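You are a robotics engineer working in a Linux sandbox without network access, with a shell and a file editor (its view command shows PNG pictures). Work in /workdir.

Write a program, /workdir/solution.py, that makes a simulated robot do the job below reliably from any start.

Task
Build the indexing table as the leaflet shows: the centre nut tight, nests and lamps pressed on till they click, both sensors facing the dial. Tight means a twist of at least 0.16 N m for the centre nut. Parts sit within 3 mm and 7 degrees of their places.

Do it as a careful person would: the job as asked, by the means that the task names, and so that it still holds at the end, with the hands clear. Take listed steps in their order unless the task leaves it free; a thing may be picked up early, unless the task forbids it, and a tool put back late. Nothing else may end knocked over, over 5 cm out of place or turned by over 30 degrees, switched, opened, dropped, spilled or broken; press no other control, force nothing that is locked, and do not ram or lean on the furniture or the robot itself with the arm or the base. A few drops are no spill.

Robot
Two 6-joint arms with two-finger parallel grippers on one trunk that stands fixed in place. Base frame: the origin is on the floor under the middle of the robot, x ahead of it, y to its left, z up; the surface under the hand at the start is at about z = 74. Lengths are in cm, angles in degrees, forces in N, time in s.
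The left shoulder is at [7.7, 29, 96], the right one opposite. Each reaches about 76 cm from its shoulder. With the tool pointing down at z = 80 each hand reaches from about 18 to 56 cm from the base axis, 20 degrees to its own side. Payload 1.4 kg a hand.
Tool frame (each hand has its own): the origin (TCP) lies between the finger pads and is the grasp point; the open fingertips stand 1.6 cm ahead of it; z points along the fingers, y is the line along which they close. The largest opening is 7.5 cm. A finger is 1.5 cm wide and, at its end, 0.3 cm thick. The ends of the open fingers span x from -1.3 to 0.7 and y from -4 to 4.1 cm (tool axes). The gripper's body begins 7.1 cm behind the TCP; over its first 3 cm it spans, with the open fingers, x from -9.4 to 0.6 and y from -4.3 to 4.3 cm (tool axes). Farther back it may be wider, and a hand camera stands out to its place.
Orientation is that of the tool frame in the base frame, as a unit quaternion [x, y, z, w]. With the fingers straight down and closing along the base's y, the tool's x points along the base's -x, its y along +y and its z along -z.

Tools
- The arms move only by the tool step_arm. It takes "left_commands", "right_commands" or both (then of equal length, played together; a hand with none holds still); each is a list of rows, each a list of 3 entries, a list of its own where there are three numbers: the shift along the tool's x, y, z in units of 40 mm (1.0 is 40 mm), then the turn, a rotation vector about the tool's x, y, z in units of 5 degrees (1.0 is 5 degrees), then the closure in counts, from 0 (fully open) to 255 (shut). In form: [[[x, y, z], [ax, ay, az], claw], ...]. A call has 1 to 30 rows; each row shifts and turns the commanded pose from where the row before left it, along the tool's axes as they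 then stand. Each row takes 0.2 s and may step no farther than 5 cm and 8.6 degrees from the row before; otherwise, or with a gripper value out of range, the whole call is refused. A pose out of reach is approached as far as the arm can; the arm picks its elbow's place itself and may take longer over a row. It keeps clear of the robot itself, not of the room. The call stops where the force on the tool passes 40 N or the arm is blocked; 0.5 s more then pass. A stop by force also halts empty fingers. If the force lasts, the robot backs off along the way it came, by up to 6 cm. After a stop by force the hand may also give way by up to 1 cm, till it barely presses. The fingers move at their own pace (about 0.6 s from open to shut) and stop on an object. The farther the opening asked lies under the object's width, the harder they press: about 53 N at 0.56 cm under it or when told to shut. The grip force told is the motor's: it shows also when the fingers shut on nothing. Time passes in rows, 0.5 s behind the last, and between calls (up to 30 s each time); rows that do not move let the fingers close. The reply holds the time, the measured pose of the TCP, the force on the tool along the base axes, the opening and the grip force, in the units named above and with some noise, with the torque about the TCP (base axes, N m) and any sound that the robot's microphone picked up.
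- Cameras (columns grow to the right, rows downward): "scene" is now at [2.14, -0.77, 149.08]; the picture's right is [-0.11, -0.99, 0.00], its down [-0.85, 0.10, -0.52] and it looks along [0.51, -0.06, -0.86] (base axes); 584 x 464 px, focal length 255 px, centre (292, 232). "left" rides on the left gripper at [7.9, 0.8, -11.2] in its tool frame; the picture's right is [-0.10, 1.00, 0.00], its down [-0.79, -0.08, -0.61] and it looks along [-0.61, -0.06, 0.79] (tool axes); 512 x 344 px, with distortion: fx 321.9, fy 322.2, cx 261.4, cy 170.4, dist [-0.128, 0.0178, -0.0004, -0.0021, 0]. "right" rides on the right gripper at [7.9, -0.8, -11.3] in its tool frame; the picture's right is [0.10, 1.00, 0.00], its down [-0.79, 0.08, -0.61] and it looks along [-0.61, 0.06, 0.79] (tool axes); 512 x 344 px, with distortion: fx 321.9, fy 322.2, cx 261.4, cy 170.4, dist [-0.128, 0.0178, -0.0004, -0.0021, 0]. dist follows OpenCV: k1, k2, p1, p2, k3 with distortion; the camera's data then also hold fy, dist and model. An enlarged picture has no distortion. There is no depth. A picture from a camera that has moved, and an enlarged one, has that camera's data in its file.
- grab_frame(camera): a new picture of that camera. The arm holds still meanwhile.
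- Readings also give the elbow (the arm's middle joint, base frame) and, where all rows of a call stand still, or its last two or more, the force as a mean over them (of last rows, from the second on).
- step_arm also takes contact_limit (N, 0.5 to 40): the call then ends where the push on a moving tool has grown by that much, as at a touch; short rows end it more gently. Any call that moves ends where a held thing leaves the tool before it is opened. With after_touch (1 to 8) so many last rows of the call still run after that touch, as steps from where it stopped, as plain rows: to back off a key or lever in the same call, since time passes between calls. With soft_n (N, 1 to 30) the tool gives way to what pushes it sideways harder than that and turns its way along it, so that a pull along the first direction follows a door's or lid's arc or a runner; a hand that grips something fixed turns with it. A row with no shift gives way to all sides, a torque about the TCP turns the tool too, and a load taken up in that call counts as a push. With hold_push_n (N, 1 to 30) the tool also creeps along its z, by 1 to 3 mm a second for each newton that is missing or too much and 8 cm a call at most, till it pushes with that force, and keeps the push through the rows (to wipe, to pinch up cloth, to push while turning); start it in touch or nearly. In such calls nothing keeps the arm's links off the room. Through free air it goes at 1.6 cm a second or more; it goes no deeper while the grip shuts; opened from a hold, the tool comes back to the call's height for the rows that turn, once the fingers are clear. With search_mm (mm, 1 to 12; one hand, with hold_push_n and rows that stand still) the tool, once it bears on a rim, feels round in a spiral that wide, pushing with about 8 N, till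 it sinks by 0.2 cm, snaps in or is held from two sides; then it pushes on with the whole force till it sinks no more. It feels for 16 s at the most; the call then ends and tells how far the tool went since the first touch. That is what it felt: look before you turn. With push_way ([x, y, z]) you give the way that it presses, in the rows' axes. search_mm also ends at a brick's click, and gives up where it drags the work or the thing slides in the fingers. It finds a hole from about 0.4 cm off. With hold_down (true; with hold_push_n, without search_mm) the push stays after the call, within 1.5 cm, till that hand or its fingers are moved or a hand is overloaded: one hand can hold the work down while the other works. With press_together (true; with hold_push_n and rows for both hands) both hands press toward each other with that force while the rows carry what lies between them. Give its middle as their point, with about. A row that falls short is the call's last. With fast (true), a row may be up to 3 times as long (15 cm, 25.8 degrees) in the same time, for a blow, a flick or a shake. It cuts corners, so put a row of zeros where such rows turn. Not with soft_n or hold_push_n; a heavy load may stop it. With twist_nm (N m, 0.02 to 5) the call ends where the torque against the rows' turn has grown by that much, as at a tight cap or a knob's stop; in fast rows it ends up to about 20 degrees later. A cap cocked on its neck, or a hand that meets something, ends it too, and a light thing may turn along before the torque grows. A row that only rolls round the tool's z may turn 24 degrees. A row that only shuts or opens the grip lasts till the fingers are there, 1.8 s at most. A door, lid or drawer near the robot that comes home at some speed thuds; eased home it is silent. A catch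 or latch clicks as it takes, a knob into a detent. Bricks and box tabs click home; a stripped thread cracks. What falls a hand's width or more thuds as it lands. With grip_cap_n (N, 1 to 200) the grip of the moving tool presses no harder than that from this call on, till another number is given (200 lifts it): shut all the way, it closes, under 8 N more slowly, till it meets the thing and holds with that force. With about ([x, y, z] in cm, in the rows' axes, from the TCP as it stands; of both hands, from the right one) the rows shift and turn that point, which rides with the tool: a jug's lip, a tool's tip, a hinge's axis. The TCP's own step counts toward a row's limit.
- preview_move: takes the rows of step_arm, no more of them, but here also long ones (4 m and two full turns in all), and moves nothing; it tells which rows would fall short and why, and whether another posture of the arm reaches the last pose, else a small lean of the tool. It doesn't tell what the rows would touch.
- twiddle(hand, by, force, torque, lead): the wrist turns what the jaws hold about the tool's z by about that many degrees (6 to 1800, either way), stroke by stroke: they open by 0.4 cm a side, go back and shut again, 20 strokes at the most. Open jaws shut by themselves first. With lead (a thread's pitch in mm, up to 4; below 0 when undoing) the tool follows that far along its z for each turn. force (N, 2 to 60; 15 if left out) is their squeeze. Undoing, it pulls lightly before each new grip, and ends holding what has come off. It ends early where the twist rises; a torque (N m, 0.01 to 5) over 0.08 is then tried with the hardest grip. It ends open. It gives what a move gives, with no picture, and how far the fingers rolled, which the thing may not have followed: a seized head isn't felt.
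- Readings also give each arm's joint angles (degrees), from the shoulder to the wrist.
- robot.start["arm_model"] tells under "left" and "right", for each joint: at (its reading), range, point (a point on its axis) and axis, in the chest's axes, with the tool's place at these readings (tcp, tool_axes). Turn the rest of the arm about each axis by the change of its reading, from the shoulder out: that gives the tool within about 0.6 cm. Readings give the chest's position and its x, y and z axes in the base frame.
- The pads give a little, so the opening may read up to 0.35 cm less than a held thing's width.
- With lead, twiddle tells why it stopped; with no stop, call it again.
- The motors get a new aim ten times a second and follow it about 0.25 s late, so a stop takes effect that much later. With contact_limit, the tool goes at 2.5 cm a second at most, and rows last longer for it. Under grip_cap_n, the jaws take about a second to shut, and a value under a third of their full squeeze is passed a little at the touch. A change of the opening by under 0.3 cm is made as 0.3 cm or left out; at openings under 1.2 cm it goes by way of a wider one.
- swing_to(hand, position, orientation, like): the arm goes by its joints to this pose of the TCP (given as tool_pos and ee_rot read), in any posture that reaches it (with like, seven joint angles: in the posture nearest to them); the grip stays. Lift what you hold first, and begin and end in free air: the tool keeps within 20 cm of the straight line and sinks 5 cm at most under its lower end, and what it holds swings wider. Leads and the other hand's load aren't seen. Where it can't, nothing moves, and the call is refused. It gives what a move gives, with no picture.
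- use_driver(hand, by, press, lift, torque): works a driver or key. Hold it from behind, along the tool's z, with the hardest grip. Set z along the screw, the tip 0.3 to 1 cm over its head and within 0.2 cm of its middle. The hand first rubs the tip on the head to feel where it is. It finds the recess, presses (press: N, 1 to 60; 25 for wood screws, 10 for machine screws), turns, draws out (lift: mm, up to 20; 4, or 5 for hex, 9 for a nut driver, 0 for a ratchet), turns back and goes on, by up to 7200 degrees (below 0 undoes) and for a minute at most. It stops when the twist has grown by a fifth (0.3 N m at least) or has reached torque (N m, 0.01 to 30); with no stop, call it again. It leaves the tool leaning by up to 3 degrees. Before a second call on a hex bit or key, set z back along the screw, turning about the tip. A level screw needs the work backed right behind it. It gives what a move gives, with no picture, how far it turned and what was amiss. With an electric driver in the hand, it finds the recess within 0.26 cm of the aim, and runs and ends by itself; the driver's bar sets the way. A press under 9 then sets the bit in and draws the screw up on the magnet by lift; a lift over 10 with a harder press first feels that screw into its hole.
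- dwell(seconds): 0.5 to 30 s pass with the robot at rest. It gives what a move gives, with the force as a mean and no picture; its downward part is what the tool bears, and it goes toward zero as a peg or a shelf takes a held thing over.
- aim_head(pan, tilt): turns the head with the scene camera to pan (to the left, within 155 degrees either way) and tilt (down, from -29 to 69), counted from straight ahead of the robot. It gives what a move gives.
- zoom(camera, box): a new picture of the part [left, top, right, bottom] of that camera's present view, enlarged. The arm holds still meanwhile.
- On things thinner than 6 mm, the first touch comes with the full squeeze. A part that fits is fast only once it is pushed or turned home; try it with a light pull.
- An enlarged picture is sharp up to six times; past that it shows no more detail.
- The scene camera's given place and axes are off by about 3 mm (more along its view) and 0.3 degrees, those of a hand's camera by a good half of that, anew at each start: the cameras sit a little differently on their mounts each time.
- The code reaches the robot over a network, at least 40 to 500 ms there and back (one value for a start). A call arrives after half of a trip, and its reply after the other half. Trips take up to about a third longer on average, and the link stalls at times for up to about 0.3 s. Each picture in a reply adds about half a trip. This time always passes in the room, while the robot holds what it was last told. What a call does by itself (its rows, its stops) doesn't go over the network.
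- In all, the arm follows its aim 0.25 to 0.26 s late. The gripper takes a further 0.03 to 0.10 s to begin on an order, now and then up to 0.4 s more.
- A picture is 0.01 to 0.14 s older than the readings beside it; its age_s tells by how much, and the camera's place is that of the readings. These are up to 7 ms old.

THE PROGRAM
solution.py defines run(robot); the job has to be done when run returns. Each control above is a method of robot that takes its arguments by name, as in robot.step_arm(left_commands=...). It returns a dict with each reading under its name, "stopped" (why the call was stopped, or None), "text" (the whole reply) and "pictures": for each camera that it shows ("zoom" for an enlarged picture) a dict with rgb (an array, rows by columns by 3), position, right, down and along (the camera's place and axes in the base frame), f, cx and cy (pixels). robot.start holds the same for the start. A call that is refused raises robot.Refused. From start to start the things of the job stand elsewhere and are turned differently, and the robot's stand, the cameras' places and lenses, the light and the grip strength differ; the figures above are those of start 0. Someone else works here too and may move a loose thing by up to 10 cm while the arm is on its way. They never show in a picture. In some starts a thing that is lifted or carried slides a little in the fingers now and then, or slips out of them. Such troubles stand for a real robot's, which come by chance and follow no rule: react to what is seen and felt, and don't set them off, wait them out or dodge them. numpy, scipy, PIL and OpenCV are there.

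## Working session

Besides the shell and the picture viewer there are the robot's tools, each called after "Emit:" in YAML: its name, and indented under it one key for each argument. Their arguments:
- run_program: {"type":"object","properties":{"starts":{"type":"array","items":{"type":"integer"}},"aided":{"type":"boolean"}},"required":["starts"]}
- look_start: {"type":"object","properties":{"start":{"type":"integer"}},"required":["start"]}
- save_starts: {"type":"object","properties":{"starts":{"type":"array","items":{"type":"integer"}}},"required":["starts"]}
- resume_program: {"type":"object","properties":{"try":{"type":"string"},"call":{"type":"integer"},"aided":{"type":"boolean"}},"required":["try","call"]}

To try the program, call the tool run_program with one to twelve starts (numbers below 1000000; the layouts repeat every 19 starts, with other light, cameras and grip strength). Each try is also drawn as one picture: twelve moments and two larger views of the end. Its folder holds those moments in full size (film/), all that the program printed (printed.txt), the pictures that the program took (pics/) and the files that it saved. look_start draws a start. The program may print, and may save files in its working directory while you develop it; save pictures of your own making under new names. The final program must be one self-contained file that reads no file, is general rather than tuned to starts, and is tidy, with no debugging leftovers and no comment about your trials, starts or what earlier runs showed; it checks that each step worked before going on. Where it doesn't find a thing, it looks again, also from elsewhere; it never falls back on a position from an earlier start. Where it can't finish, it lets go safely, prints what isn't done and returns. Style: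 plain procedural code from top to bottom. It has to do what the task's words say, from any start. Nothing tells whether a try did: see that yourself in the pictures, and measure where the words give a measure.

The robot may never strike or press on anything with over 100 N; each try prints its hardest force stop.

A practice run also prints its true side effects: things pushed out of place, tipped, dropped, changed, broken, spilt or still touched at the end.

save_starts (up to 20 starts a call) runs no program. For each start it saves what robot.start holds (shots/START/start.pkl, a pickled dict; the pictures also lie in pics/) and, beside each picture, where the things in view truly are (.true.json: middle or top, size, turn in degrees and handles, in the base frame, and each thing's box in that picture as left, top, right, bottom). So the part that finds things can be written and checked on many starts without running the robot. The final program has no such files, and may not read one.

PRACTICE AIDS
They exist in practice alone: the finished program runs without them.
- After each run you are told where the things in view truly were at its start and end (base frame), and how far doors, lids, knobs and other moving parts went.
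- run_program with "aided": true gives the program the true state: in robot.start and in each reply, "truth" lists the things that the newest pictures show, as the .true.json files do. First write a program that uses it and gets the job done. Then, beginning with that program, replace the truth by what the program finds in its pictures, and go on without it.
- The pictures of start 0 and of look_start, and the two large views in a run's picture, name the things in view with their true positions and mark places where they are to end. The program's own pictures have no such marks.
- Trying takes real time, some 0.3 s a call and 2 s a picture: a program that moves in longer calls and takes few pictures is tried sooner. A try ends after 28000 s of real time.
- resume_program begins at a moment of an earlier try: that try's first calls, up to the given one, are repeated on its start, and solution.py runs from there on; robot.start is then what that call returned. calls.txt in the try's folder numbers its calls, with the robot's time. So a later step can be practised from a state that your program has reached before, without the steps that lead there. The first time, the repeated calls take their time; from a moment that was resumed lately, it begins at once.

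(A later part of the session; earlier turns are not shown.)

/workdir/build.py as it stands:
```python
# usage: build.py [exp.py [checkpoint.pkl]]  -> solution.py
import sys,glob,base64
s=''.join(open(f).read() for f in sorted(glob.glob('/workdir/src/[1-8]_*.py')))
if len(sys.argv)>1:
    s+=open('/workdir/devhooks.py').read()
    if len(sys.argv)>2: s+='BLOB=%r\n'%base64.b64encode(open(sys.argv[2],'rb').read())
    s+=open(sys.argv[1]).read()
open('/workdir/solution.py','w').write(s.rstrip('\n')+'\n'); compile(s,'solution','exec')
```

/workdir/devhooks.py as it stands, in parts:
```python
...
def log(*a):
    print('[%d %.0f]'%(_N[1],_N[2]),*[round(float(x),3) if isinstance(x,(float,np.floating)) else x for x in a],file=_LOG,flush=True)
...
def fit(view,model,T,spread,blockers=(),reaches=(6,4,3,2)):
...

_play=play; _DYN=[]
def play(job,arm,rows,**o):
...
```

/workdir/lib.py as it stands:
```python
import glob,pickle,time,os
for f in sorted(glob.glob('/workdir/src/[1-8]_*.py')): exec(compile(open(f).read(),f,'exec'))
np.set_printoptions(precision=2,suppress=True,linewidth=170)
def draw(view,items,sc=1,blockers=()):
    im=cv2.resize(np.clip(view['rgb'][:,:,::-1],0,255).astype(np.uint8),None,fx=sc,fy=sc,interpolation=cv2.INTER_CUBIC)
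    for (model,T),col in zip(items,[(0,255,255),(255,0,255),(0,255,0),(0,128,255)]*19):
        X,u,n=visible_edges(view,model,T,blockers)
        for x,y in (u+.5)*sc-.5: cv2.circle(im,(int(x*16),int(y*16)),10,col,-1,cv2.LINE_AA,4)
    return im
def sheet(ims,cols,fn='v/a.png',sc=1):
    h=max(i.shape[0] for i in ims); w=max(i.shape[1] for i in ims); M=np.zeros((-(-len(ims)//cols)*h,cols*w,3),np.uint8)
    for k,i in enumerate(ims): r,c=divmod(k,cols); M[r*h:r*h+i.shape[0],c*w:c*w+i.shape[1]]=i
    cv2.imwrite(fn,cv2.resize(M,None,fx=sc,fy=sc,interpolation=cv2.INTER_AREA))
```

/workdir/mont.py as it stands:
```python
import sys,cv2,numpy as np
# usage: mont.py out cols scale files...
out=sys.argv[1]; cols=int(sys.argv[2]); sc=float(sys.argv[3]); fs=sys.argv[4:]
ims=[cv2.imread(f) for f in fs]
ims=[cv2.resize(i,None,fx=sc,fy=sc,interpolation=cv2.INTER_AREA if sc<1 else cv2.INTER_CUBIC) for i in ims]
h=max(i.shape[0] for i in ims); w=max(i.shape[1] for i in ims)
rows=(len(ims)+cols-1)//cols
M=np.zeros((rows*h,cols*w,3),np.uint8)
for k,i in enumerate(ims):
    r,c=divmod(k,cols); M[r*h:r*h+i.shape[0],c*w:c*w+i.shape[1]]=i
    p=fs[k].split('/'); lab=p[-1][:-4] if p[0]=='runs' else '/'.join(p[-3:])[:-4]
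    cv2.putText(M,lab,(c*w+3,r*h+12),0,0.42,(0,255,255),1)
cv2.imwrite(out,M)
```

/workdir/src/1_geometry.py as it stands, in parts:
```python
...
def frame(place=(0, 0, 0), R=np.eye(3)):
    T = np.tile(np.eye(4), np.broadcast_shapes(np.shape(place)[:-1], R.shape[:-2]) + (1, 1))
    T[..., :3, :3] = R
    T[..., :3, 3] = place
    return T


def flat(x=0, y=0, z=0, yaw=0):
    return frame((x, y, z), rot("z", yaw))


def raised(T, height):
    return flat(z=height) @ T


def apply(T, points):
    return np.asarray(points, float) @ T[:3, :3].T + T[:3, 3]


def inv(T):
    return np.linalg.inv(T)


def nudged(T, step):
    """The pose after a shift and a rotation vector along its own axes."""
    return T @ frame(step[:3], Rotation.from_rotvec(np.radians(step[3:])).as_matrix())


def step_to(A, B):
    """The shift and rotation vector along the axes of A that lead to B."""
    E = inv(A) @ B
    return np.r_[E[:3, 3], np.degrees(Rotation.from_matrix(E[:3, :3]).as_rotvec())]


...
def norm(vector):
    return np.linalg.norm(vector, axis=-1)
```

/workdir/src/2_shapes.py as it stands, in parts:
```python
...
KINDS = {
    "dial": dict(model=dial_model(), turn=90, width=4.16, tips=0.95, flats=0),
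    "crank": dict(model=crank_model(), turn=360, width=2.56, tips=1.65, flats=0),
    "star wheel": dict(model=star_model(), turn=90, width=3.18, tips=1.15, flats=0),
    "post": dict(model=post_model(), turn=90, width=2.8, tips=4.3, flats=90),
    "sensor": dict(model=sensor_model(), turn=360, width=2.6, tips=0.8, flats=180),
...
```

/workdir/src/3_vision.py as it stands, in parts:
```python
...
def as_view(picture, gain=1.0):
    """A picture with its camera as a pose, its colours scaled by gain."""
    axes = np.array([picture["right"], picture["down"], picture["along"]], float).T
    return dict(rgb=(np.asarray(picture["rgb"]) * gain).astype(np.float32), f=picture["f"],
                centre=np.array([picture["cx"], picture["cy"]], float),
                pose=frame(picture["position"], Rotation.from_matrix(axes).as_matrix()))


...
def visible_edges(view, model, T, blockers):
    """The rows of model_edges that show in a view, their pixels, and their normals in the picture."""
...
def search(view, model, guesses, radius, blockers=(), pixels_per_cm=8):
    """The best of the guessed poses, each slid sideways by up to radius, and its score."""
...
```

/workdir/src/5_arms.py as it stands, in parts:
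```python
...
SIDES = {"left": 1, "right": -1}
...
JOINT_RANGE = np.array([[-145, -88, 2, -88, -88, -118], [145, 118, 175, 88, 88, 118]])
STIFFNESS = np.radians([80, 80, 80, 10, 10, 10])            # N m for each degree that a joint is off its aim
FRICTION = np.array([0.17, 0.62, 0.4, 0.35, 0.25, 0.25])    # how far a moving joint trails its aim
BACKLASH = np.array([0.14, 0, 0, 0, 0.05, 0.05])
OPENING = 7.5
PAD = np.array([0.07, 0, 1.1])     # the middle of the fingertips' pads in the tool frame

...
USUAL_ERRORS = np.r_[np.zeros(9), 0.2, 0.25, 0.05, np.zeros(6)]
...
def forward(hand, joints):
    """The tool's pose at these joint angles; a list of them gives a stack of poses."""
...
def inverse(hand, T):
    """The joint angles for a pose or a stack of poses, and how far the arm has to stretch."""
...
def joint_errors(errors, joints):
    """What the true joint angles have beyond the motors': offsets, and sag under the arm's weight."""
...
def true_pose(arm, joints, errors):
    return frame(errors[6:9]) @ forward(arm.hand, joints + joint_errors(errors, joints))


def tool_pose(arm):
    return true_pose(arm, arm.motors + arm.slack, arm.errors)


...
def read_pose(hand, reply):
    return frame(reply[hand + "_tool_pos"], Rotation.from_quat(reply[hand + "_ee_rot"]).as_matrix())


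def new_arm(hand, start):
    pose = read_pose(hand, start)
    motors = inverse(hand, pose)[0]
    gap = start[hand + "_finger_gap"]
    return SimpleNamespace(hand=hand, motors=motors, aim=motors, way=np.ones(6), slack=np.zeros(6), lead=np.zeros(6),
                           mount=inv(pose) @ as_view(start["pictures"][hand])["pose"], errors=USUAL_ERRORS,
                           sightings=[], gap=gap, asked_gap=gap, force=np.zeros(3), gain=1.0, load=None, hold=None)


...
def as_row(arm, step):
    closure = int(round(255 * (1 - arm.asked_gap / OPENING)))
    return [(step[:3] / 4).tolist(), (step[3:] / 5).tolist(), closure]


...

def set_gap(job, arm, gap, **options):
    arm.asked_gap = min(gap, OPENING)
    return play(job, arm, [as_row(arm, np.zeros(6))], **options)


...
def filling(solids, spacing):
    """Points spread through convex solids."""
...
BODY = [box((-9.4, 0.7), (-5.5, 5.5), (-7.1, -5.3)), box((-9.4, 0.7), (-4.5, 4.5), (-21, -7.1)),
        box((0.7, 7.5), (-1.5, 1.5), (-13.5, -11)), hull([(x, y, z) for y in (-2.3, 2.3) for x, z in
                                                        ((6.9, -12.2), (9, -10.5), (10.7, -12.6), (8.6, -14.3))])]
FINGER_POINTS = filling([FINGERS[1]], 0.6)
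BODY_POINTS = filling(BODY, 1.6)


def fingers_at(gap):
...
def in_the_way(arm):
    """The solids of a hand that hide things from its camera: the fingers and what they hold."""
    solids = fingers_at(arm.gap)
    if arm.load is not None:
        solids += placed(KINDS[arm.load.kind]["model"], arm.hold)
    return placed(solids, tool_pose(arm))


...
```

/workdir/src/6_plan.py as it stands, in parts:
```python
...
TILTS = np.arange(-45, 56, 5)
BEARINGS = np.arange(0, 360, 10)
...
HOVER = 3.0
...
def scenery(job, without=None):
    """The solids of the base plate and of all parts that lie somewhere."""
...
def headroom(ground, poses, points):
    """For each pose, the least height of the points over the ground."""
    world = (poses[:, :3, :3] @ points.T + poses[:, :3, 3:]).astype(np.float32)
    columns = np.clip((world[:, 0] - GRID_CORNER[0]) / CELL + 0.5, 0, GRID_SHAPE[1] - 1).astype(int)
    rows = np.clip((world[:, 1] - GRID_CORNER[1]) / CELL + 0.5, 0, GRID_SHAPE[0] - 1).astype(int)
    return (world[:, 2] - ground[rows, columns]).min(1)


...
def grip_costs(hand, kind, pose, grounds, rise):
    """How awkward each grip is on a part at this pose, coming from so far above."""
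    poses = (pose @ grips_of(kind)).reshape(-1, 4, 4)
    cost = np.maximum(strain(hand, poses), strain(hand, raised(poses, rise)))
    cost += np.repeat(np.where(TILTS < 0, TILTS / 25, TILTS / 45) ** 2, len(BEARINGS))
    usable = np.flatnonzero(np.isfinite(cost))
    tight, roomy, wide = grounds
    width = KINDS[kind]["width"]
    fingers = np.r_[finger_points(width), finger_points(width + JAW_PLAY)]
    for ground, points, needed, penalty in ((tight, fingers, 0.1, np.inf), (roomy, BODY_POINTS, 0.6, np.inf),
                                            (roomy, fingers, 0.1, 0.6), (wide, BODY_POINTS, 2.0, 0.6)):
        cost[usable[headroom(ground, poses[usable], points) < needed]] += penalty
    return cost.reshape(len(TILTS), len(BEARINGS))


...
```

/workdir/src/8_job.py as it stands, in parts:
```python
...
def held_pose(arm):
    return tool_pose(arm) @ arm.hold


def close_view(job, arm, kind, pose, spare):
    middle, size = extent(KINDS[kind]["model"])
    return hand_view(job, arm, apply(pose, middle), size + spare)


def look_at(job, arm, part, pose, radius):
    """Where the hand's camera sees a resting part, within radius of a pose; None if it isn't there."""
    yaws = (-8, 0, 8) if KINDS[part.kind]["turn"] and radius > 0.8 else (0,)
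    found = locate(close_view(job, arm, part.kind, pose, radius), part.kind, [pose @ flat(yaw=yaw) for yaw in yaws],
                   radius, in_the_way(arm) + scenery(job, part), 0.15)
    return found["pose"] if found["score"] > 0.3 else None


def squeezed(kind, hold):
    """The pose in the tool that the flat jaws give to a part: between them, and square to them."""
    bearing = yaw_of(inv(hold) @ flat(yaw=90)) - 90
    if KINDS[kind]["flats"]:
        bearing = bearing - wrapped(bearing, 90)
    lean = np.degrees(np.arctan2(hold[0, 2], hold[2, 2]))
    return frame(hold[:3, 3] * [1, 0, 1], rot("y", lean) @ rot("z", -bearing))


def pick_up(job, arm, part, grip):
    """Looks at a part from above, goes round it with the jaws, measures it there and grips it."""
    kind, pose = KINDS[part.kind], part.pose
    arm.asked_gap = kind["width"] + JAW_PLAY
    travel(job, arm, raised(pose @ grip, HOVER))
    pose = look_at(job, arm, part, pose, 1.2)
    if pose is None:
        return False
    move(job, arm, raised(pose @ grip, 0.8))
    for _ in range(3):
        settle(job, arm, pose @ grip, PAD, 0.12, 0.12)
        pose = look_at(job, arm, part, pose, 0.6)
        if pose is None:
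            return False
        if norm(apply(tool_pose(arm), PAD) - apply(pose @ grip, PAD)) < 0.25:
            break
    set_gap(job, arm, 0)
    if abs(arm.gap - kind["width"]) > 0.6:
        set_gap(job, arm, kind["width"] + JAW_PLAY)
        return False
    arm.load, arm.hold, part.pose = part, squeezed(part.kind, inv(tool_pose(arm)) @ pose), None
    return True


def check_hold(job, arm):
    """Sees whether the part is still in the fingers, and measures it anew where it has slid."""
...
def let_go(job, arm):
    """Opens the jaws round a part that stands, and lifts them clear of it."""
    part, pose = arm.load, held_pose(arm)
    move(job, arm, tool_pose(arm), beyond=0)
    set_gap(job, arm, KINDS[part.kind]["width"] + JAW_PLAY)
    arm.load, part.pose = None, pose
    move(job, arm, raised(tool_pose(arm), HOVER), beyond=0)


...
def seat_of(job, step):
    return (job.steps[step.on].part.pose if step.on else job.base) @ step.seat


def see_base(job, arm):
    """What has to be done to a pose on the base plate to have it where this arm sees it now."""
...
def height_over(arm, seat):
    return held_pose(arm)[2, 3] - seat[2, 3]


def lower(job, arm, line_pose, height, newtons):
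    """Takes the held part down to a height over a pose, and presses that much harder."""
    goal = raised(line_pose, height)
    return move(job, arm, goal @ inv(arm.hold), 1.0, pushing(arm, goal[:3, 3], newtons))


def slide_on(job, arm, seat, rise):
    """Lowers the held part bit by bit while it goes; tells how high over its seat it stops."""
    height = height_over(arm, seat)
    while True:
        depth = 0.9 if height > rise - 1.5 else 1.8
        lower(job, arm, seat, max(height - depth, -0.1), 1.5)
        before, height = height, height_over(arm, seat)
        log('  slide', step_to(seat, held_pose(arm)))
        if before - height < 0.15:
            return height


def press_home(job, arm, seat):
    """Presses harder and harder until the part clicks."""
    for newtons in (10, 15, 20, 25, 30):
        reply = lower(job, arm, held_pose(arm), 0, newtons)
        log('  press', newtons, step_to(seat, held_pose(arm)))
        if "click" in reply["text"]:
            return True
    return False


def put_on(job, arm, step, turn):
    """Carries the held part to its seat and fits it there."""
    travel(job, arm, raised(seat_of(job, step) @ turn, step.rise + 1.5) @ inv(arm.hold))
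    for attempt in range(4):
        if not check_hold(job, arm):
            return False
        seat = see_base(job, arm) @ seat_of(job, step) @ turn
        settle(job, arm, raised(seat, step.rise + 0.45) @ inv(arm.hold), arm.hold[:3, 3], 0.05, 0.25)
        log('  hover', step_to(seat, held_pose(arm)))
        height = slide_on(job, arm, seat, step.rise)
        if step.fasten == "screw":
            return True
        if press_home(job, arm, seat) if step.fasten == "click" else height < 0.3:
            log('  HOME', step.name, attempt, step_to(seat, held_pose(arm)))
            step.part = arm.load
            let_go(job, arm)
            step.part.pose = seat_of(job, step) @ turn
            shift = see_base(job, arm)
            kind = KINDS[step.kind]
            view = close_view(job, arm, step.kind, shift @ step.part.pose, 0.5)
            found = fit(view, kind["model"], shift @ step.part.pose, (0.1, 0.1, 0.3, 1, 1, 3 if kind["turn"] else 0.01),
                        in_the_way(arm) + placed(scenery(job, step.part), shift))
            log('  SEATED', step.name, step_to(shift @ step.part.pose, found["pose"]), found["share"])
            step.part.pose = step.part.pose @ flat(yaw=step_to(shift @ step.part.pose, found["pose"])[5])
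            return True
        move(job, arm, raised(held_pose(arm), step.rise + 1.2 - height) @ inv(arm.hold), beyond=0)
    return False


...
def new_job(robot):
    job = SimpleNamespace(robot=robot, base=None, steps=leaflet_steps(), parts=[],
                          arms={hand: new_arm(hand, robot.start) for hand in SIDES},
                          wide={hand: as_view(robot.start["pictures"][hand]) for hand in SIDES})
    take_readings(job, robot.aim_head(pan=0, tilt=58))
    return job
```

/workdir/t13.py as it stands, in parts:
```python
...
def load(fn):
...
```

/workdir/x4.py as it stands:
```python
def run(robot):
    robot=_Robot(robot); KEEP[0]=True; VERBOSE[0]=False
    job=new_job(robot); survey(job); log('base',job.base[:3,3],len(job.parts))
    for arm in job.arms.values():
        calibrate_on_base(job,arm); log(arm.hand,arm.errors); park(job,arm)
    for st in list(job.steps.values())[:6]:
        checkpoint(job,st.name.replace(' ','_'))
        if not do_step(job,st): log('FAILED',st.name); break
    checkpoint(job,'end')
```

View /workdir/v/a.png

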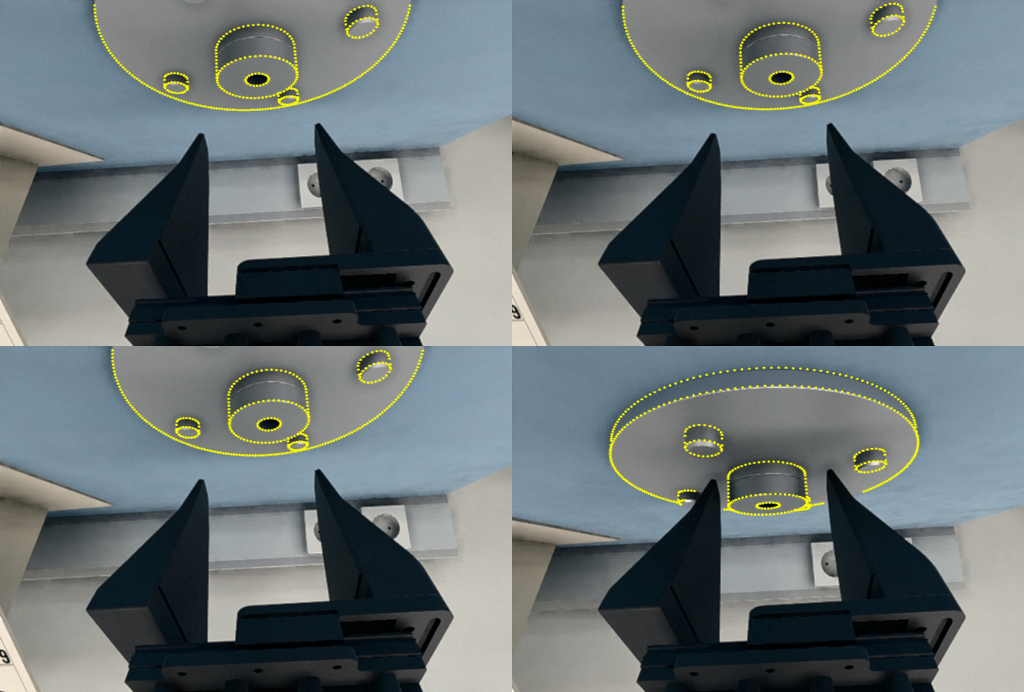

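```bash
cd /workdir && python3 - <<'E'
from lib import *
print(inverse('left',frame([40.47,6.68,78.24],Rotation.from_quat([0.267,0.937,-0.049,0.219]).as_matrix()))[0],[34.9, 32.2, 0.0, 112.5, 9.4, 92.7, 2.4])
for s in (3,4,5):
    d=pickle.load(open(f'shots/{s}/start.pkl','rb'))
    for h in SIDES: print(h,inverse(h,read_pose(h,d))[0],d[h+'_joint angles'])
print(inverse('right',frame([13.96,-58.37,101.03],Rotation.from_quat([0.502, 0.865, 0.002, 0.001]).as_matrix()))[0],[-72.6, 14.9, 0.0, 80.8, 84.3, 89.8, -12.4])
E
```

```text
[-34.94  32.24 112.53   9.43  -2.8   -2.48] [34.9, 32.2, 0.0, 112.5, 9.4, 92.7, 2.4]
left [38.25  4.37 95.4  79.99 -0.68 38.13] [-38.3, 4.4, 0.0, 95.4, 80.0, 90.7, -38.1]
right [-27.95   5.22  94.55  79.91   0.61 -27.73] [-28.0, 5.3, 0.0, 94.5, 79.9, 90.6, -27.8]
left [-39.01   6.93  85.2   87.6    0.52 -38.67] [39.0, 6.9, 0.0, 85.2, 87.6, 89.4, 38.7]
right [27.78 10.05 88.53 81.3  -0.46 27.67] [27.8, 10.0, 0.0, 88.6, 81.2, 89.5, 27.6]
left [28.17  5.19 94.66 79.98 -0.56 28.06] [-28.2, 5.2, 0.0, 94.7, 80.0, 90.6, -28.1]
right [29.35 12.63 85.43 81.85  0.31 29.23] [29.3, 12.7, 0.0, 85.3, 81.9, 90.2, 29.2]
[-72.63  14.94  80.72  84.4   -0.25 -12.38] [-72.6, 14.9, 0.0, 80.8, 84.3, 89.8, -12.4]
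```

```bash
cd /workdir && python3 - <<'E'
s=open('src/5_arms.py').read()
a=s.index('def new_arm'); b=s.index('def set_gap')
s=s[:a]+'''def read_joints(hand, reply):
    """The motors' angles, refined by the finer reading of the tool's pose."""
    told = np.delete(reply[hand + "_joint angles"], 2) - [0, 0, 0, 0, 90, 0]
    joints = told * np.where([1, 0, 0, 0, 1, 1], -SIDES[hand], 1)
    pose, *others = forward(hand, joints + np.vstack([np.zeros(6), 0.1 * np.eye(6)]))
    weights = np.repeat([3, 1], 3)
    slopes = np.array([weights * step_to(pose, other) / 0.1 for other in others])
    miss = weights * step_to(pose, read_pose(hand, reply))
    return joints + np.linalg.solve(slopes @ slopes.T + np.eye(6), slopes @ miss)


def new_arm(hand, start):
    motors, gap = read_joints(hand, start), start[hand + "_finger_gap"]
    return SimpleNamespace(hand=hand, motors=motors, aim=motors, slack=np.zeros(6), droop=np.zeros(6),
                           mount=inv(read_pose(hand, start)) @ as_view(start["pictures"][hand])["pose"],
                           errors=USUAL_ERRORS, sightings=[], gap=gap, asked_gap=gap, gain=1.0, load=None, hold=None)


def take_readings(job, reply):
    for arm in job.arms.values():
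        motors = read_joints(arm.hand, reply)
        arm.slack = np.clip(arm.slack - (motors - arm.motors), -BACKLASH, BACKLASH)
        arm.motors, arm.gap = motors, reply[arm.hand + "_finger_gap"]
    return reply


def stay(job, arm):
    """Tells an arm to be where it is, so that its aim is known."""
    pose, arm.aim = forward(arm.hand, arm.motors), arm.motors
    with suppress(job.robot.Refused):
        take_readings(job, job.robot.swing_to(hand=arm.hand, position=pose[:3, 3].tolist(),
                                              orientation=Rotation.from_matrix(pose[:3, :3]).as_quat().tolist()))


def play(job, arm, aims, **options):
    """Plays one row for each of these joint angles, until they end or are stopped."""
    poses = forward(arm.hand, np.vstack([arm.aim, aims]))
    closure = int(round(255 * (1 - arm.asked_gap / OPENING)))
    rows = [[(step[:3] / 4).tolist(), (step[3:] / 5).tolist(), closure] for step in map(step_to, poses, poses[1:])]
    arm.aim = aims[-1]
    for first in range(0, len(rows), 30):
        reply = take_readings(job, job.robot.step_arm(**{arm.hand + "_commands": rows[first:first + 30]}, **options))
        if reply["stopped"]:
            stay(job, arm)
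            break
    return reply


def paced(arm, aims, pace):
    """Aims along the same way, at most pace apart, with a soft start and end."""
    aims = np.vstack([arm.aim, aims])
    poses = forward(arm.hand, aims)
    steps = np.array(list(map(step_to, poses, poses[1:])))
    effort = np.r_[0, np.cumsum(np.maximum(norm(steps[:, :3]) / pace, norm(steps[:, 3:]) / 7.5) + 1e-6)]
    count = int(np.ceil(effort[-1])) + 1
    speed = np.minimum(np.minimum(np.arange(count), np.arange(count)[::-1]) + 1, 2.0)
    marks = np.cumsum(speed) / speed.sum() * effort[-1]
    return np.array([np.interp(marks, effort, angles) for angles in aims.T]).T


def motor_angles(arm, poses):
    """Where the motors stand when the true tool is at these poses."""
    joints = inverse(arm.hand, frame(-arm.errors[6:9]) @ np.array(poses))[0]
    return np.clip(joints - joint_errors(arm.errors, joints), *(JOINT_RANGE + [[2], [-2]]))


def levers(arm, point):
    """The torque at each joint for a unit of force (N) at a point and of twist (N m), by base axes."""
    poses = true_pose(arm, arm.motors + np.vstack([np.zeros(6), 0.01 * np.eye(6)]), arm.errors)
    moves = poses[1:] @ inv(poses[0])
    shifts = (moves[:, :3, :3] @ point + moves[:, :3, 3] - point) / 100
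    return np.c_[shifts, Rotation.from_matrix(moves[:, :3, :3]).as_rotvec()] / np.radians(0.01)


def pushing(arm, point, newtons):
    """By how much the aim has to lie beyond the joints to press straight down at a point."""
    return -newtons * levers(arm, point)[:, 2] / STIFFNESS


def follow(job, arm, poses, pace=4.0):
    """Leads the true tool through poses, aiming ahead of each joint by its friction."""
    reached, way, aims = arm.motors + arm.slack, np.zeros(6), []
    for goal in motor_angles(arm, poses):
        moving = np.abs(goal - reached) > 0.05
        reached, way = np.where(moving, goal, reached), np.where(moving, np.sign(goal - reached), way)
        aims.append(reached + arm.droop + way * (FRICTION + BACKLASH))
    return play(job, arm, paced(arm, aims, pace))


def line(start, end):
    """Poses on the straight way to end, about a centimetre apart."""
    step = step_to(start, end)
    count = int(max(norm(step[:3]), norm(step[3:]) / 4)) + 1
    return [nudged(start, step * share) for share in np.arange(1, count + 1) / count]


def move(job, arm, goal, pace=2.0):
    return follow(job, arm, line(tool_pose(arm), goal), pace)


def ease(job, arm, start, goal):
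    """A short and exact move: a fading shake frees the joints of their friction and play."""
    ends = motor_angles(arm, [start, goal])
    shares = np.minimum(1, np.arange(len(SHAKE)) / 8)
    aims = ends[0] + shares[:, None] * (ends[1] - ends[0]) + SHAKE[:, None] * (FRICTION + BACKLASH) * [1, 1, 1, -1, 1, 1]
    reply = play(job, arm, aims + arm.droop)
    arm.slack = np.zeros(6)
    return reply


def settle(job, arm, goal):
    """Eases to a pose in free air, and notes by how much the joints rest off their aim there."""
    start = tool_pose(arm)
    start[:2, 3] = goal[:2, 3]
    if not ease(job, arm, start, goal)["stopped"]:
        arm.droop = np.clip(arm.aim - arm.motors, -1.2, 1.2)


'''+s[b:]
s=s.replace('''    return play(job, arm, [as_row(arm, np.zeros(6))], **options)''','''    return play(job, arm, [arm.aim], **options)''')
s=s.replace('OPENING = 7.5\n','SHAKE = np.r_[np.linspace(2.0, 0.45, 12) * (-1) ** np.arange(1, 13), 0]    # in units of friction\nOPENING = 7.5\n')
s=s.replace('FRICTION = np.array([0.17, 0.62, 0.4, 0.35, 0.25, 0.25])','FRICTION = np.array([0.18, 0.7, 0.4, 0.33, 0.27, 0.25])')
open('src/5_arms.py','w').write(s)

s=open('src/8_job.py').read()
a=s.index('def look_at'); b=s.index('def squeezed')
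s=s[:a]+'''def look_at(job, arm, part, pose, radius):
    """Where the hand's camera sees a resting part, within radius of a pose; None if it isn't there."""
    kind = KINDS[part.kind]
    view = close_view(job, arm, part.kind, pose, radius)
    blockers = in_the_way(arm) + scenery(job, part)
    if len(visible_edges(view, kind["model"], pose, blockers)[0]) < 25:
        return pose
    for slide, yaws, pixels_per_cm in ((radius, range(-42, 43, 6), 8), (0.25, range(-12, 13, 3), 14)):
        guesses = [pose @ flat(yaw=yaw) for yaw in (yaws if kind["turn"] else [0])]
        pose, score = search(view, kind["model"], guesses, slide, blockers, pixels_per_cm)
        found = fit(view, kind["model"], pose, (0.6, 0.6, 0.35, 0.3, 0.3, 5 if kind["turn"] else 0.01), blockers,
                    (12, 8, 5, 3))
        pose = found["pose"]
    log('  look', part.kind, score, found["share"], pose[:3, 3])
    return pose if score + found["share"] > 1.05 else None


'''+s[b:]
a=s.index('    move(job, arm, raised(pose @ grip, 0.8))'); b=s.index('    set_gap(job, arm, 0)')
s=s[:a]+'''    move(job, arm, raised(pose @ grip, 1.3))
    settle(job, arm, raised(pose @ grip, 0.9))
    for _ in range(3):
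        ease(job, arm, raised(pose @ grip, 0.7), pose @ grip)
        pose = look_at(job, arm, part, pose, 0.6)
        if pose is None:
            return False
        log('  grip miss', apply(tool_pose(arm), PAD) - apply(pose @ grip, PAD), 'droop', arm.droop)
        if norm(apply(tool_pose(arm), PAD) - apply(pose @ grip, PAD)) < 0.27:
            break
        settle(job, arm, raised(pose @ grip, 0.7))
'''+s[b:]
s=s.replace('''    move(job, arm, tool_pose(arm), beyond=0)
''','''    play(job, arm, paced(arm, [arm.motors + arm.droop], 1.0))
''').replace("move(job, arm, raised(tool_pose(arm), HOVER), beyond=0)","move(job, arm, raised(tool_pose(arm), HOVER))").replace("@ inv(arm.hold), beyond=0)","@ inv(arm.hold))")
a=s.index('def lower(job'); b=s.index('def put_on')
s=s[:a]+'''def slide_on(job, arm, seat, rise):
    """Lowers the held part bit by bit while it goes; tells how high over its seat it stops."""
    height, stalls = height_over(arm, seat), 0
    while stalls < 2:
        goal = max(height - (1.2 if height > rise - 1.6 else 2.2), -0.45)
        ease(job, arm, raised(seat, height + 0.1) @ inv(arm.hold), raised(seat, goal) @ inv(arm.hold))
        before, height = height, height_over(arm, seat)
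        log('  slide', step_to(seat, held_pose(arm)))
        stalls = stalls + 1 if before - height < 0.2 else 0
        if goal < -0.4 and height < 0.2:
            break
    return height


def press(job, arm, newtons):
    """Presses the held part straight down."""
    aim = arm.motors + arm.droop + pushing(arm, held_pose(arm)[:3, 3], newtons)
    return play(job, arm, paced(arm, [aim], 0.6))


def press_home(job, arm, seat):
    """Presses harder and harder until the part clicks."""
    for newtons in (10, 15, 20, 25, 30):
        reply = press(job, arm, newtons)
        log('  press', newtons, step_to(seat, held_pose(arm)), reply[arm.hand + '_wrist_force'])
        if "click" in reply["text"]:
            return True
    return False


'''+s[b:]
s=s.replace('''    for attempt in range(4):
        if not check_hold(job, arm):
            return False
        seat = see_base(job, arm) @ seat_of(job, step) @ turn
        settle(job, arm, raised(seat, step.rise + 0.45) @ inv(arm.hold), arm.hold[:3, 3], 0.05, 0.25)
''','''    seat = seat_of(job, step) @ turn
    for attempt in range(4):
        settle(job, arm, raised(seat, step.rise + 1.0) @ inv(arm.hold))
        if not check_hold(job, arm):
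            return False
        seat = see_base(job, arm) @ seat_of(job, step) @ turn
        settle(job, arm, raised(seat, step.rise + 0.6) @ inv(arm.hold))
''')
s=s.replace('''    take_readings(job, robot.aim_head(pan=0, tilt=58))
''','''    take_readings(job, robot.aim_head(pan=0, tilt=58))
    for arm in job.arms.values():
        stay(job, arm)
''')
open('src/8_job.py','w').write(s)

s=open('src/6_plan.py').read()
s=s.replace('''    return cost.reshape(len(TILTS), len(BEARINGS))''','''    cost[usable[headroom(tight, poses[usable], SIGHT_LINE) < 0]] += 1.5
    return cost.reshape(len(TILTS), len(BEARINGS))''')
open('src/6_plan.py','w').write(s)
s=open('src/5_arms.py').read()
s=s.replace('BODY_POINTS = filling(BODY, 1.6)\n','BODY_POINTS = filling(BODY, 1.6)\nSIGHT_LINE = np.vstack([np.linspace((7.9, 0, -11.2), (1.2, y, -0.5), 14) for y in (-1, 0, 1)])\n')
open('src/5_arms.py','w').write(s)
s=open('devhooks.py').read()
s=s[:s.index('_play=play')]
open('devhooks.py','w').write(s)
E
python3 build.py x4.py
```

```text
(no output)
```

Emit:
run_program:
  starts: [0,7,12]

```text
start 0: the program ran to its end; ended at 344 s after 176 calls; force stops 0; side effects: index nut is still touched; picture: runs/016_start0/film.png
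truly, at the start (base frame, cm): short bush middle [31.6, -18.4, 74.6], turned 41.0 degrees; tall bush middle [51.5, 18.7, 74.9], turned -76.0 degrees; drive crank middle [32.2, -30.2, 75.4], turned 146.0 degrees; star wheel middle [39.4, 37.1, 75.8], turned 179.0 degrees; dial plate middle [69.6, 38.9, 75.1], turned -157.0 degrees; red workpiece middle [48.1, -42.7, 75.2], turned -153.0 degrees; yellow workpiece middle [30.9, -9.7, 75.2], turned 45.0 degrees; green workpiece middle [34.9, -50.9, 75.2], turned 61.0 degrees; blue workpiece middle [67.4, -32.7, 75.2], turned -131.0 degrees; sensor post middle [37.6, 27.2, 77.6], turned 137.0 degrees; light sensor middle [48.7, 39.6, 75.4], turned -104.0 degrees; sensor post middle [61.8, 13.7, 77.6], turned -41.0 degrees; light sensor middle [31.7, 38.9, 75.4], turned 109.0 degrees; centre nut middle [31.3, 3.8, 74.8], turned 169.0 degrees; dial nest middle [45.3, -32.2, 74.9], turned 119.0 degrees; dial nest middle [45.7, -21.7, 74.9], turned 49.0 degrees
truly, at the end (base frame, cm): short bush middle [46.0, -5.0, 77.2], turned -18.0 degrees; tall bush middle [46.0, 2.0, 77.5], turned -76.0 degrees; drive crank middle [46.0, -6.0, 79.2], turned -90.0 degrees; star wheel middle [46.0, 2.0, 80.2], turned 90.0 degrees; dial plate middle [46.0, 1.9, 82.1], turned -180.0 degrees; red workpiece middle [48.1, -42.7, 75.2], turned -153.0 degrees; yellow workpiece middle [30.9, -9.7, 75.2], turned 45.0 degrees; green workpiece middle [34.9, -50.9, 75.2], turned 61.0 degrees; blue workpiece middle [67.4, -32.7, 75.2], turned -131.0 degrees; sensor post middle [37.6, 27.2, 77.6], turned 137.0 degrees; light sensor middle [48.7, 39.6, 75.4], turned -104.0 degrees; sensor post middle [63.6, 7.8, 75.4], turned 63.0 degrees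; light sensor middle [31.7, 38.9, 75.4], turned 109.0 degrees; centre nut middle [46.0, 2.0, 84.8], turned 159.0 degrees; dial nest middle [45.3, -32.2, 74.9], turned 119.0 degrees; dial nest middle [45.7, -21.7, 74.9], turned 49.0 degrees

start 7: the program crashed; ended at 293 s after 148 calls; force stops 0; side effects: index dial is still touched; picture: runs/016_start7/film.png
truly, at the start (base frame, cm): short bush middle [62.8, -21.2, 74.6], turned -5.0 degrees; tall bush middle [48.5, 46.2, 74.9], turned 120.0 degrees; drive crank middle [34.7, -27.3, 75.4], turned -38.0 degrees; star wheel middle [60.8, 18.5, 75.8], turned -140.0 degrees; dial plate middle [64.8, 36.7, 75.1], turned -30.0 degrees; red workpiece middle [55.5, -45.6, 75.2], turned -148.0 degrees; yellow workpiece middle [32.0, -41.0, 75.2], turned 109.0 degrees; green workpiece middle [38.3, -46.6, 75.2], turned 141.0 degrees; blue workpiece middle [60.2, -35.9, 75.2], turned -28.0 degrees; sensor post middle [36.9, 30.2, 77.6], turned 13.0 degrees; light sensor middle [34.3, 41.1, 75.4], turned 116.0 degrees; sensor post middle [45.6, 17.2, 77.6], turned 44.0 degrees; light sensor middle [48.3, 32.2, 75.4], turned 170.0 degrees; centre nut middle [39.2, 49.4, 74.8], turned 14.0 degrees; dial nest middle [54.7, -20.3, 74.9], turned 168.0 degrees; dial nest middle [47.6, -48.0, 74.9], turned -164.0 degrees
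truly, at the end (base frame, cm): tall bush middle [46.0, 2.0, 77.5], turned 120.0 degrees; drive crank middle [46.0, -6.0, 79.2], turned -90.0 degrees; star wheel middle [46.0, 2.0, 80.2], turned 180.0 degrees; dial plate middle [49.7, 8.4, 86.7], turned 6.0 degrees; red workpiece middle [55.5, -45.6, 75.2], turned -148.0 degrees; yellow workpiece middle [32.0, -41.0, 75.2], turned 109.0 degrees; green workpiece middle [38.3, -46.6, 75.2], turned 141.0 degrees; blue workpiece middle [60.2, -35.9, 75.2], turned -28.0 degrees; sensor post middle [36.9, 30.2, 77.6], turned 13.0 degrees; light sensor middle [34.3, 41.1, 75.4], turned 116.0 degrees; sensor post middle [45.6, 17.2, 77.6], turned 44.0 degrees; light sensor middle [48.3, 32.2, 75.4], turned 170.0 degrees; centre nut middle [39.2, 49.4, 74.8], turned 14.0 degrees; dial nest middle [54.7, -20.3, 74.9], turned 168.0 degrees; dial nest middle [47.6, -48.0, 74.9], turned -164.0 degrees; dial nest middle [46.6, -21.4, 74.9], turned -45.0 degrees
Traceback (most recent call last):
  File "solution.py", line 1413, in run
    if not do_step(job,st): log('FAILED',st.name); break
           ~~~~~~~^^^^^^^^
  File "solution.py", line 1341, in do_step
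    return put_on(job, arm, step, plan.turn)
  File "solution.py", line 1284, in put_on
    settle(job, arm, raised(seat, step.rise + 1.0) @ inv(arm.hold))
    ~~~~~~^^^^^^^^^^^^^^^^^^^^^^^^^^^^^^^^^^^^^^^^^^^^^^^^^^^^^^^^^
  File "solution.py", line 806, in settle
    if not ease(job, arm, start, goal)["stopped"]:
           ~~~~^^^^^^^^^^^^^^^^^^^^^^^
  File "solution.py", line 797, in ease
    reply = play(job, arm, aims + arm.droop)
  File "solution.py", line 733, in play
    reply = take_readings(job, job.robot.step_arm(**{arm.hand + "_commands": rows[first:first + 30]}, **options))
                               ~~~~~~~~~~~~~~~~~~^^^^^^^^^^^^^^^^^^^^^^^^^^^^^^^^^^^^^^^^^^^^^^^^^^^^^^^^^^^^^^^
  File "solution.py", line 1382, in call
    r=getattr(s._r,n)(**kw); _N[1]+=1
Refused: row 1 steps farther than a row can; nothing moved

start 12: the program crashed; ended at 79 s after 48 calls; force stops 0; side effects: none; picture: runs/016_start12/film.png
truly, at the start (base frame, cm): short bush middle [52.4, -29.2, 74.6], turned -20.0 degrees; tall bush middle [48.5, 40.7, 74.9], turned 51.0 degrees; drive crank middle [51.5, -48.7, 75.4], turned 150.0 degrees; star wheel middle [69.4, 44.6, 75.8], turned -176.0 degrees; dial plate middle [54.0, 23.5, 75.1], turned -158.0 degrees; red workpiece middle [30.6, -26.8, 75.2], turned 171.0 degrees; yellow workpiece middle [31.0, -13.9, 75.2], turned -132.0 degrees; green workpiece middle [69.9, -25.3, 75.2], turned -64.0 degrees; blue workpiece middle [67.7, -37.0, 75.2], turned 21.0 degrees; sensor post middle [37.7, 24.8, 77.6], turned -41.0 degrees; light sensor middle [70.6, 30.4, 75.4], turned 138.0 degrees; sensor post middle [42.7, 38.9, 77.6], turned 84.0 degrees; light sensor middle [47.8, 48.8, 75.4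], turned -20.0 degrees; centre nut middle [33.2, 12.5, 74.8], turned 32.0 degrees; dial nest middle [44.7, -23.8, 74.9], turned 64.0 degrees; dial nest middle [33.2, -45.6, 74.9], turned 116.0 degrees
truly, at the end (base frame, cm): short bush middle [52.4, -29.2, 74.6], turned -20.0 degrees; tall bush middle [48.5, 41.7, 74.9], turned 48.0 degrees; drive crank middle [51.5, -48.7, 75.4], turned 150.0 degrees; dial plate middle [54.0, 23.5, 75.1], turned -158.0 degrees; red workpiece middle [30.6, -26.8, 75.2], turned 171.0 degrees; yellow workpiece middle [31.0, -13.9, 75.2], turned -132.0 degrees; green workpiece middle [69.9, -25.3, 75.2], turned -64.0 degrees; blue workpiece middle [67.7, -37.0, 75.2], turned 21.0 degrees; sensor post middle [37.7, 24.8, 77.6], turned -41.0 degrees; light sensor middle [70.6, 30.4, 75.4], turned 138.0 degrees; sensor post middle [42.7, 38.9, 77.6], turned 84.0 degrees; light sensor middle [47.8, 48.8, 75.4], turned -20.0 degrees; centre nut middle [33.2, 12.5, 74.8], turned 32.0 degrees; dial nest middle [44.7, -23.8, 74.9], turned 64.0 degrees; dial nest middle [33.2, -45.6, 74.9], turned 116.0 degrees; dial nest middle [63.7, -0.2, 74.9], turned 114.0 degrees
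Traceback (most recent call last):
  File "solution.py", line 1413, in run
    if not do_step(job,st): log('FAILED',st.name); break
           ~~~~~~~^^^^^^^^
  File "solution.py", line 1341, in do_step
    return put_on(job, arm, step, plan.turn)
  File "solution.py", line 1284, in put_on
    settle(job, arm, raised(seat, step.rise + 1.0) @ inv(arm.hold))
    ~~~~~~^^^^^^^^^^^^^^^^^^^^^^^^^^^^^^^^^^^^^^^^^^^^^^^^^^^^^^^^^
  File "solution.py", line 806, in settle
    if not ease(job, arm, start, goal)["stopped"]:
           ~~~~^^^^^^^^^^^^^^^^^^^^^^^
  File "solution.py", line 797, in ease
    reply = play(job, arm, aims + arm.droop)
  File "solution.py", line 733, in play
    reply = take_readings(job, job.robot.step_arm(**{arm.hand + "_commands": rows[first:first + 30]}, **options))
                               ~~~~~~~~~~~~~~~~~~^^^^^^^^^^^^^^^^^^^^^^^^^^^^^^^^^^^^^^^^^^^^^^^^^^^^^^^^^^^^^^^
  File "solution.py", line 1382, in call
    r=getattr(s._r,n)(**kw); _N[1]+=1
Refused: row 1 steps farther than a row can; nothing moved
```

```bash
cd /workdir; for s in 0 7 12; do echo == $s; cut -c1-260 runs/016_start$s/log.txt | grep -v "   fit\|hold step\|loose step\|checkpoint\|  look" | tail -n +4 | tail -$((s==0?62:22)); done; python3 mont.py v/a.png 3 0.7 $(ls runs/016_start0/film/* | tail -n +7 | head -6)
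```

```text
== 0
[38 56] STEP tall bush left tilt 15.0 cost 1.422 
[44 68]   grip miss [ 0.05  0.24 -0.16] droop [ 0.04  0.23 -0.25  0.03  0.11  0.14]
[47 75]   grip miss [0.33 0.01 0.63] droop [ 0.05 -0.46 -0.07 -0.03 -0.01 -0.16]
[50 82]   grip miss [0.1  0.13 0.16] droop [ 0.12  0.17 -0.14 -0.37 -0.01  0.04]
[56 94]   hover [ 0.12 -0.11  8.22 -0.17 -0.28  0.15]
[57 97]   slide [-0.08 -0.    7.11 -0.22  0.02 -0.01]
[58 100]   slide [ 0.   -0.08  6.47 -0.04 -0.38 -0.32]
[59 104]   slide [-0.02 -0.03  5.57 -0.21 -0.15 -0.29]
[60 107]   slide [ 0.04 -0.09  4.12 -0.16 -0.4  -0.31]
[61 110]   slide [-0.   -0.12  2.51 -0.19 -0.24 -0.39]
[62 113]   slide [-0.01 -0.09  0.7  -0.13  0.01 -0.3 ]
[63 116]   slide [ 0.02 -0.12  0.02 -0.13 -0.24 -0.43]
[63 116]   HOME tall bush 0 [ 0.02 -0.12  0.02 -0.13 -0.24 -0.43]
[68 120]   SEATED tall bush [-0.    0.03 -0.   -0.06 -0.46  0.  ] 1.0
[68 120] STEP short bush right tilt -0.0 cost 0.6 
[75 137]   grip miss [0.25 0.08 0.13] droop [-0.03  0.13 -0.41  0.11 -0.08  0.27]
[78 144]   grip miss [0.35 0.06 0.31] droop [-0.02 -0.13 -0.16 -0.09  0.15 -0.11]
[81 151]   grip miss [ 0.07 -0.02  0.1 ] droop [-0.17  0.25 -0.26  0.04 -0.1  -0.1 ]
[87 162]   hover [-0.01  0.05  4.02  0.02 -0.07  0.04]
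[88 165]   slide [-0.04  0.01  3.04  0.4  -0.    0.13]
[89 168]   slide [-0.1  -0.04  1.84  0.    0.07  0.06]
[90 171]   slide [ 0.   -0.01  0.94  0.14 -0.14 -0.09]
[91 175]   slide [-0.03  0.02 -0.11  0.07 -0.05  0.04]
[91 175]   HOME short bush 0 [-0.03  0.02 -0.11  0.07 -0.05  0.04]
[96 178]   SEATED short bush [-0.02  0.04  0.04 -0.05 -0.21  0.  ] 0.979
[96 178] STEP crank right tilt -0.0 cost 0.617 
[102 189]   grip miss [-0.07  0.04  0.06] droop [ 0.22 -0.15  0.26 -0.1  -0.06  0.34]
[108 203]   hover [-0.02  0.33  2.79  0.35  0.31 -0.14]
[109 206]   slide [-0.1   0.01  1.99  0.38  0.17  0.25]
[110 209]   slide [-0.07  0.04  1.28  0.48  0.05  0.25]
[111 212]   slide [-0.08 -0.04  0.39  0.19  0.12  0.34]
[112 216]   slide [-0.05 -0.01  0.04  0.38  0.17 -0.03]
[112 216]   HOME crank 0 [-0.05 -0.01  0.04  0.38  0.17 -0.03]
[117 219]   SEATED crank [ 0.01 -0.01  0.04  0.07  0.07  0.05] 0.899
[117 219] STEP star wheel left tilt 15.0 cost 0.822 
[124 237]   grip miss [-0.05  0.03 -0.12] droop [ 0.15  0.1  -0.   -0.29 -0.    0.  ]
[130 250]   hover [0.03 0.18 6.54 0.08 0.   0.26]
[131 253]   slide [ 0.09 -0.    5.93  0.26 -0.37 -0.18]
[132 256]   slide [ 0.05 -0.04  4.97  0.14 -0.31 -0.31]
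[133 260]   slide [ 0.03 -0.05  3.74  0.3  -0.34 -0.07]
[134 263]   slide [ 0.06 -0.01  2.07  0.41 -0.4  -0.16]
[135 266]   slide [ 0.07 -0.01  0.41  0.52 -0.5  -0.07]
[136 269]   slide [ 0.07 -0.02  0.01  0.18 -0.41 -0.07]
[136 269]   HOME star wheel 0 [ 0.07 -0.02  0.01  0.18 -0.41 -0.07]
[141 273]   SEATED star wheel [-0.02  0.01 -0.01 -0.43 -0.13  0.5 ] 0.837
[141 273] STEP dial left tilt 40.0 cost 1.683 
[147 285]   grip miss [0.01 0.04 0.02] droop [-0.01  0.75 -1.19  0.49 -0.05  0.16]
[153 299]   hover [-0.59  0.26  3.19  0.86  1.36 -0.35]
[154 302]   slide [-0.29  0.16  2.15  0.53  0.48  0.02]
[155 305]   slide [-0.27  0.25  1.28  0.38  0.39  0.04]
[156 309]   slide [-0.08 -0.02  0.    0.17  0.03  0.02]
[156 309]   HOME dial 0 [-0.08 -0.02  0.    0.17  0.03  0.02]
[161 312]   SEATED dial [-0.04  0.01  0.02 -0.18 -0.03  0.04] 0.866
[161 312] STEP centre nut left tilt 20.0 cost 0.395 
[167 323]   grip miss [ 0.15 -0.01 -0.02] droop [ 0.3   0.22 -0.33 -0.22 -0.08  0.36]
[173 334]   hover [-0.02 -0.04  1.79  0.   -0.13 -0.29]
[174 337]   slide [ 0.06  0.01  0.72 -0.11 -0.19  0.03]
[175 341]   slide [ 0.02 -0.05  0.67 -0.2  -0.66 -0.09]
[176 344]   slide [ 0.06 -0.04  0.68 -0.15 -0.67  0.1 ]
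== 7
[104 195]   hover [ 0.12 -0.23  2.39 -0.47 -0.09  0.09]
[105 198]   slide [-0.08  0.05  1.71  0.26  0.24 -0.01]
[106 202]   slide [-0.06 -0.01  0.9   0.13  0.18  0.17]
[107 205]   slide [-0.04  0.01  0.05  0.23  0.17 -0.14]
[108 208]   slide [-0.06  0.04 -0.08  0.31  0.21  0.09]
[108 208]   HOME crank 0 [-0.06  0.04 -0.08  0.31  0.21  0.09]
[113 212]   SEATED crank [-0.01  0.01  0.05  0.11 -0.1   0.16] 0.923
[113 212] STEP star wheel left tilt 20.0 cost 1.166 
[120 231]   grip miss [ 0.02  0.2  -0.03] droop [ 0.04  0.1  -0.87  0.33 -0.08 -0.18]
[126 244]   hover [ 0.02  0.07  6.49 -0.14  0.04  0.12]
[127 247]   slide [ 0.09 -0.08  5.7  -0.1  -0.45 -0.26]
[128 250]   slide [ 0.16  0.01  5.15 -0.16 -0.48 -0.19]
[129 253]   slide [ 0.16 -0.16  4.78 -0.33 -0.45 -0.28]
[130 257]   slide [ 0.16 -0.15  4.78 -0.33 -0.54  0.11]
[131 260]   slide [ 0.03 -0.    3.99 -0.14 -0.23 -0.26]
[132 263]   slide [-0.06 -0.15  2.38 -0.04 -0.25 -0.13]
[133 266]   slide [ 0.   -0.04  0.84 -0.21 -0.06 -0.17]
[134 270]   slide [-0.05 -0.05 -0.02 -0.16 -0.15 -0.31]
[134 270]   HOME star wheel 0 [-0.05 -0.05 -0.02 -0.16 -0.15 -0.31]
[139 273]   SEATED star wheel [-0.01  0.   -0.   -0.14  0.08 -0.37] 0.895
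[139 273] STEP dial left tilt 30.0 cost 0.894 
[145 286]   grip miss [ 0.06 -0.09 -0.06] droop [ 0.05  0.03  0.8  -0.75  0.14 -0.02]
== 12
[38 62] STEP tall bush left tilt 10.0 cost 1.734 
[44 74]   grip miss [0.05 0.1  0.11] droop [-0.08  0.07 -0.04 -0.04  0.08  0.06]
[46 78]    step_arm l 19  F [-0.6, 0.2, 0.2] gap 0.0 39.0 stopped in row 5 (left hand): the held thing left the tool; the commanded pose is now the measured one {'stopped in row 5 (left hand)': 'the held thing left the tool; the commanded pose is now the measu
```

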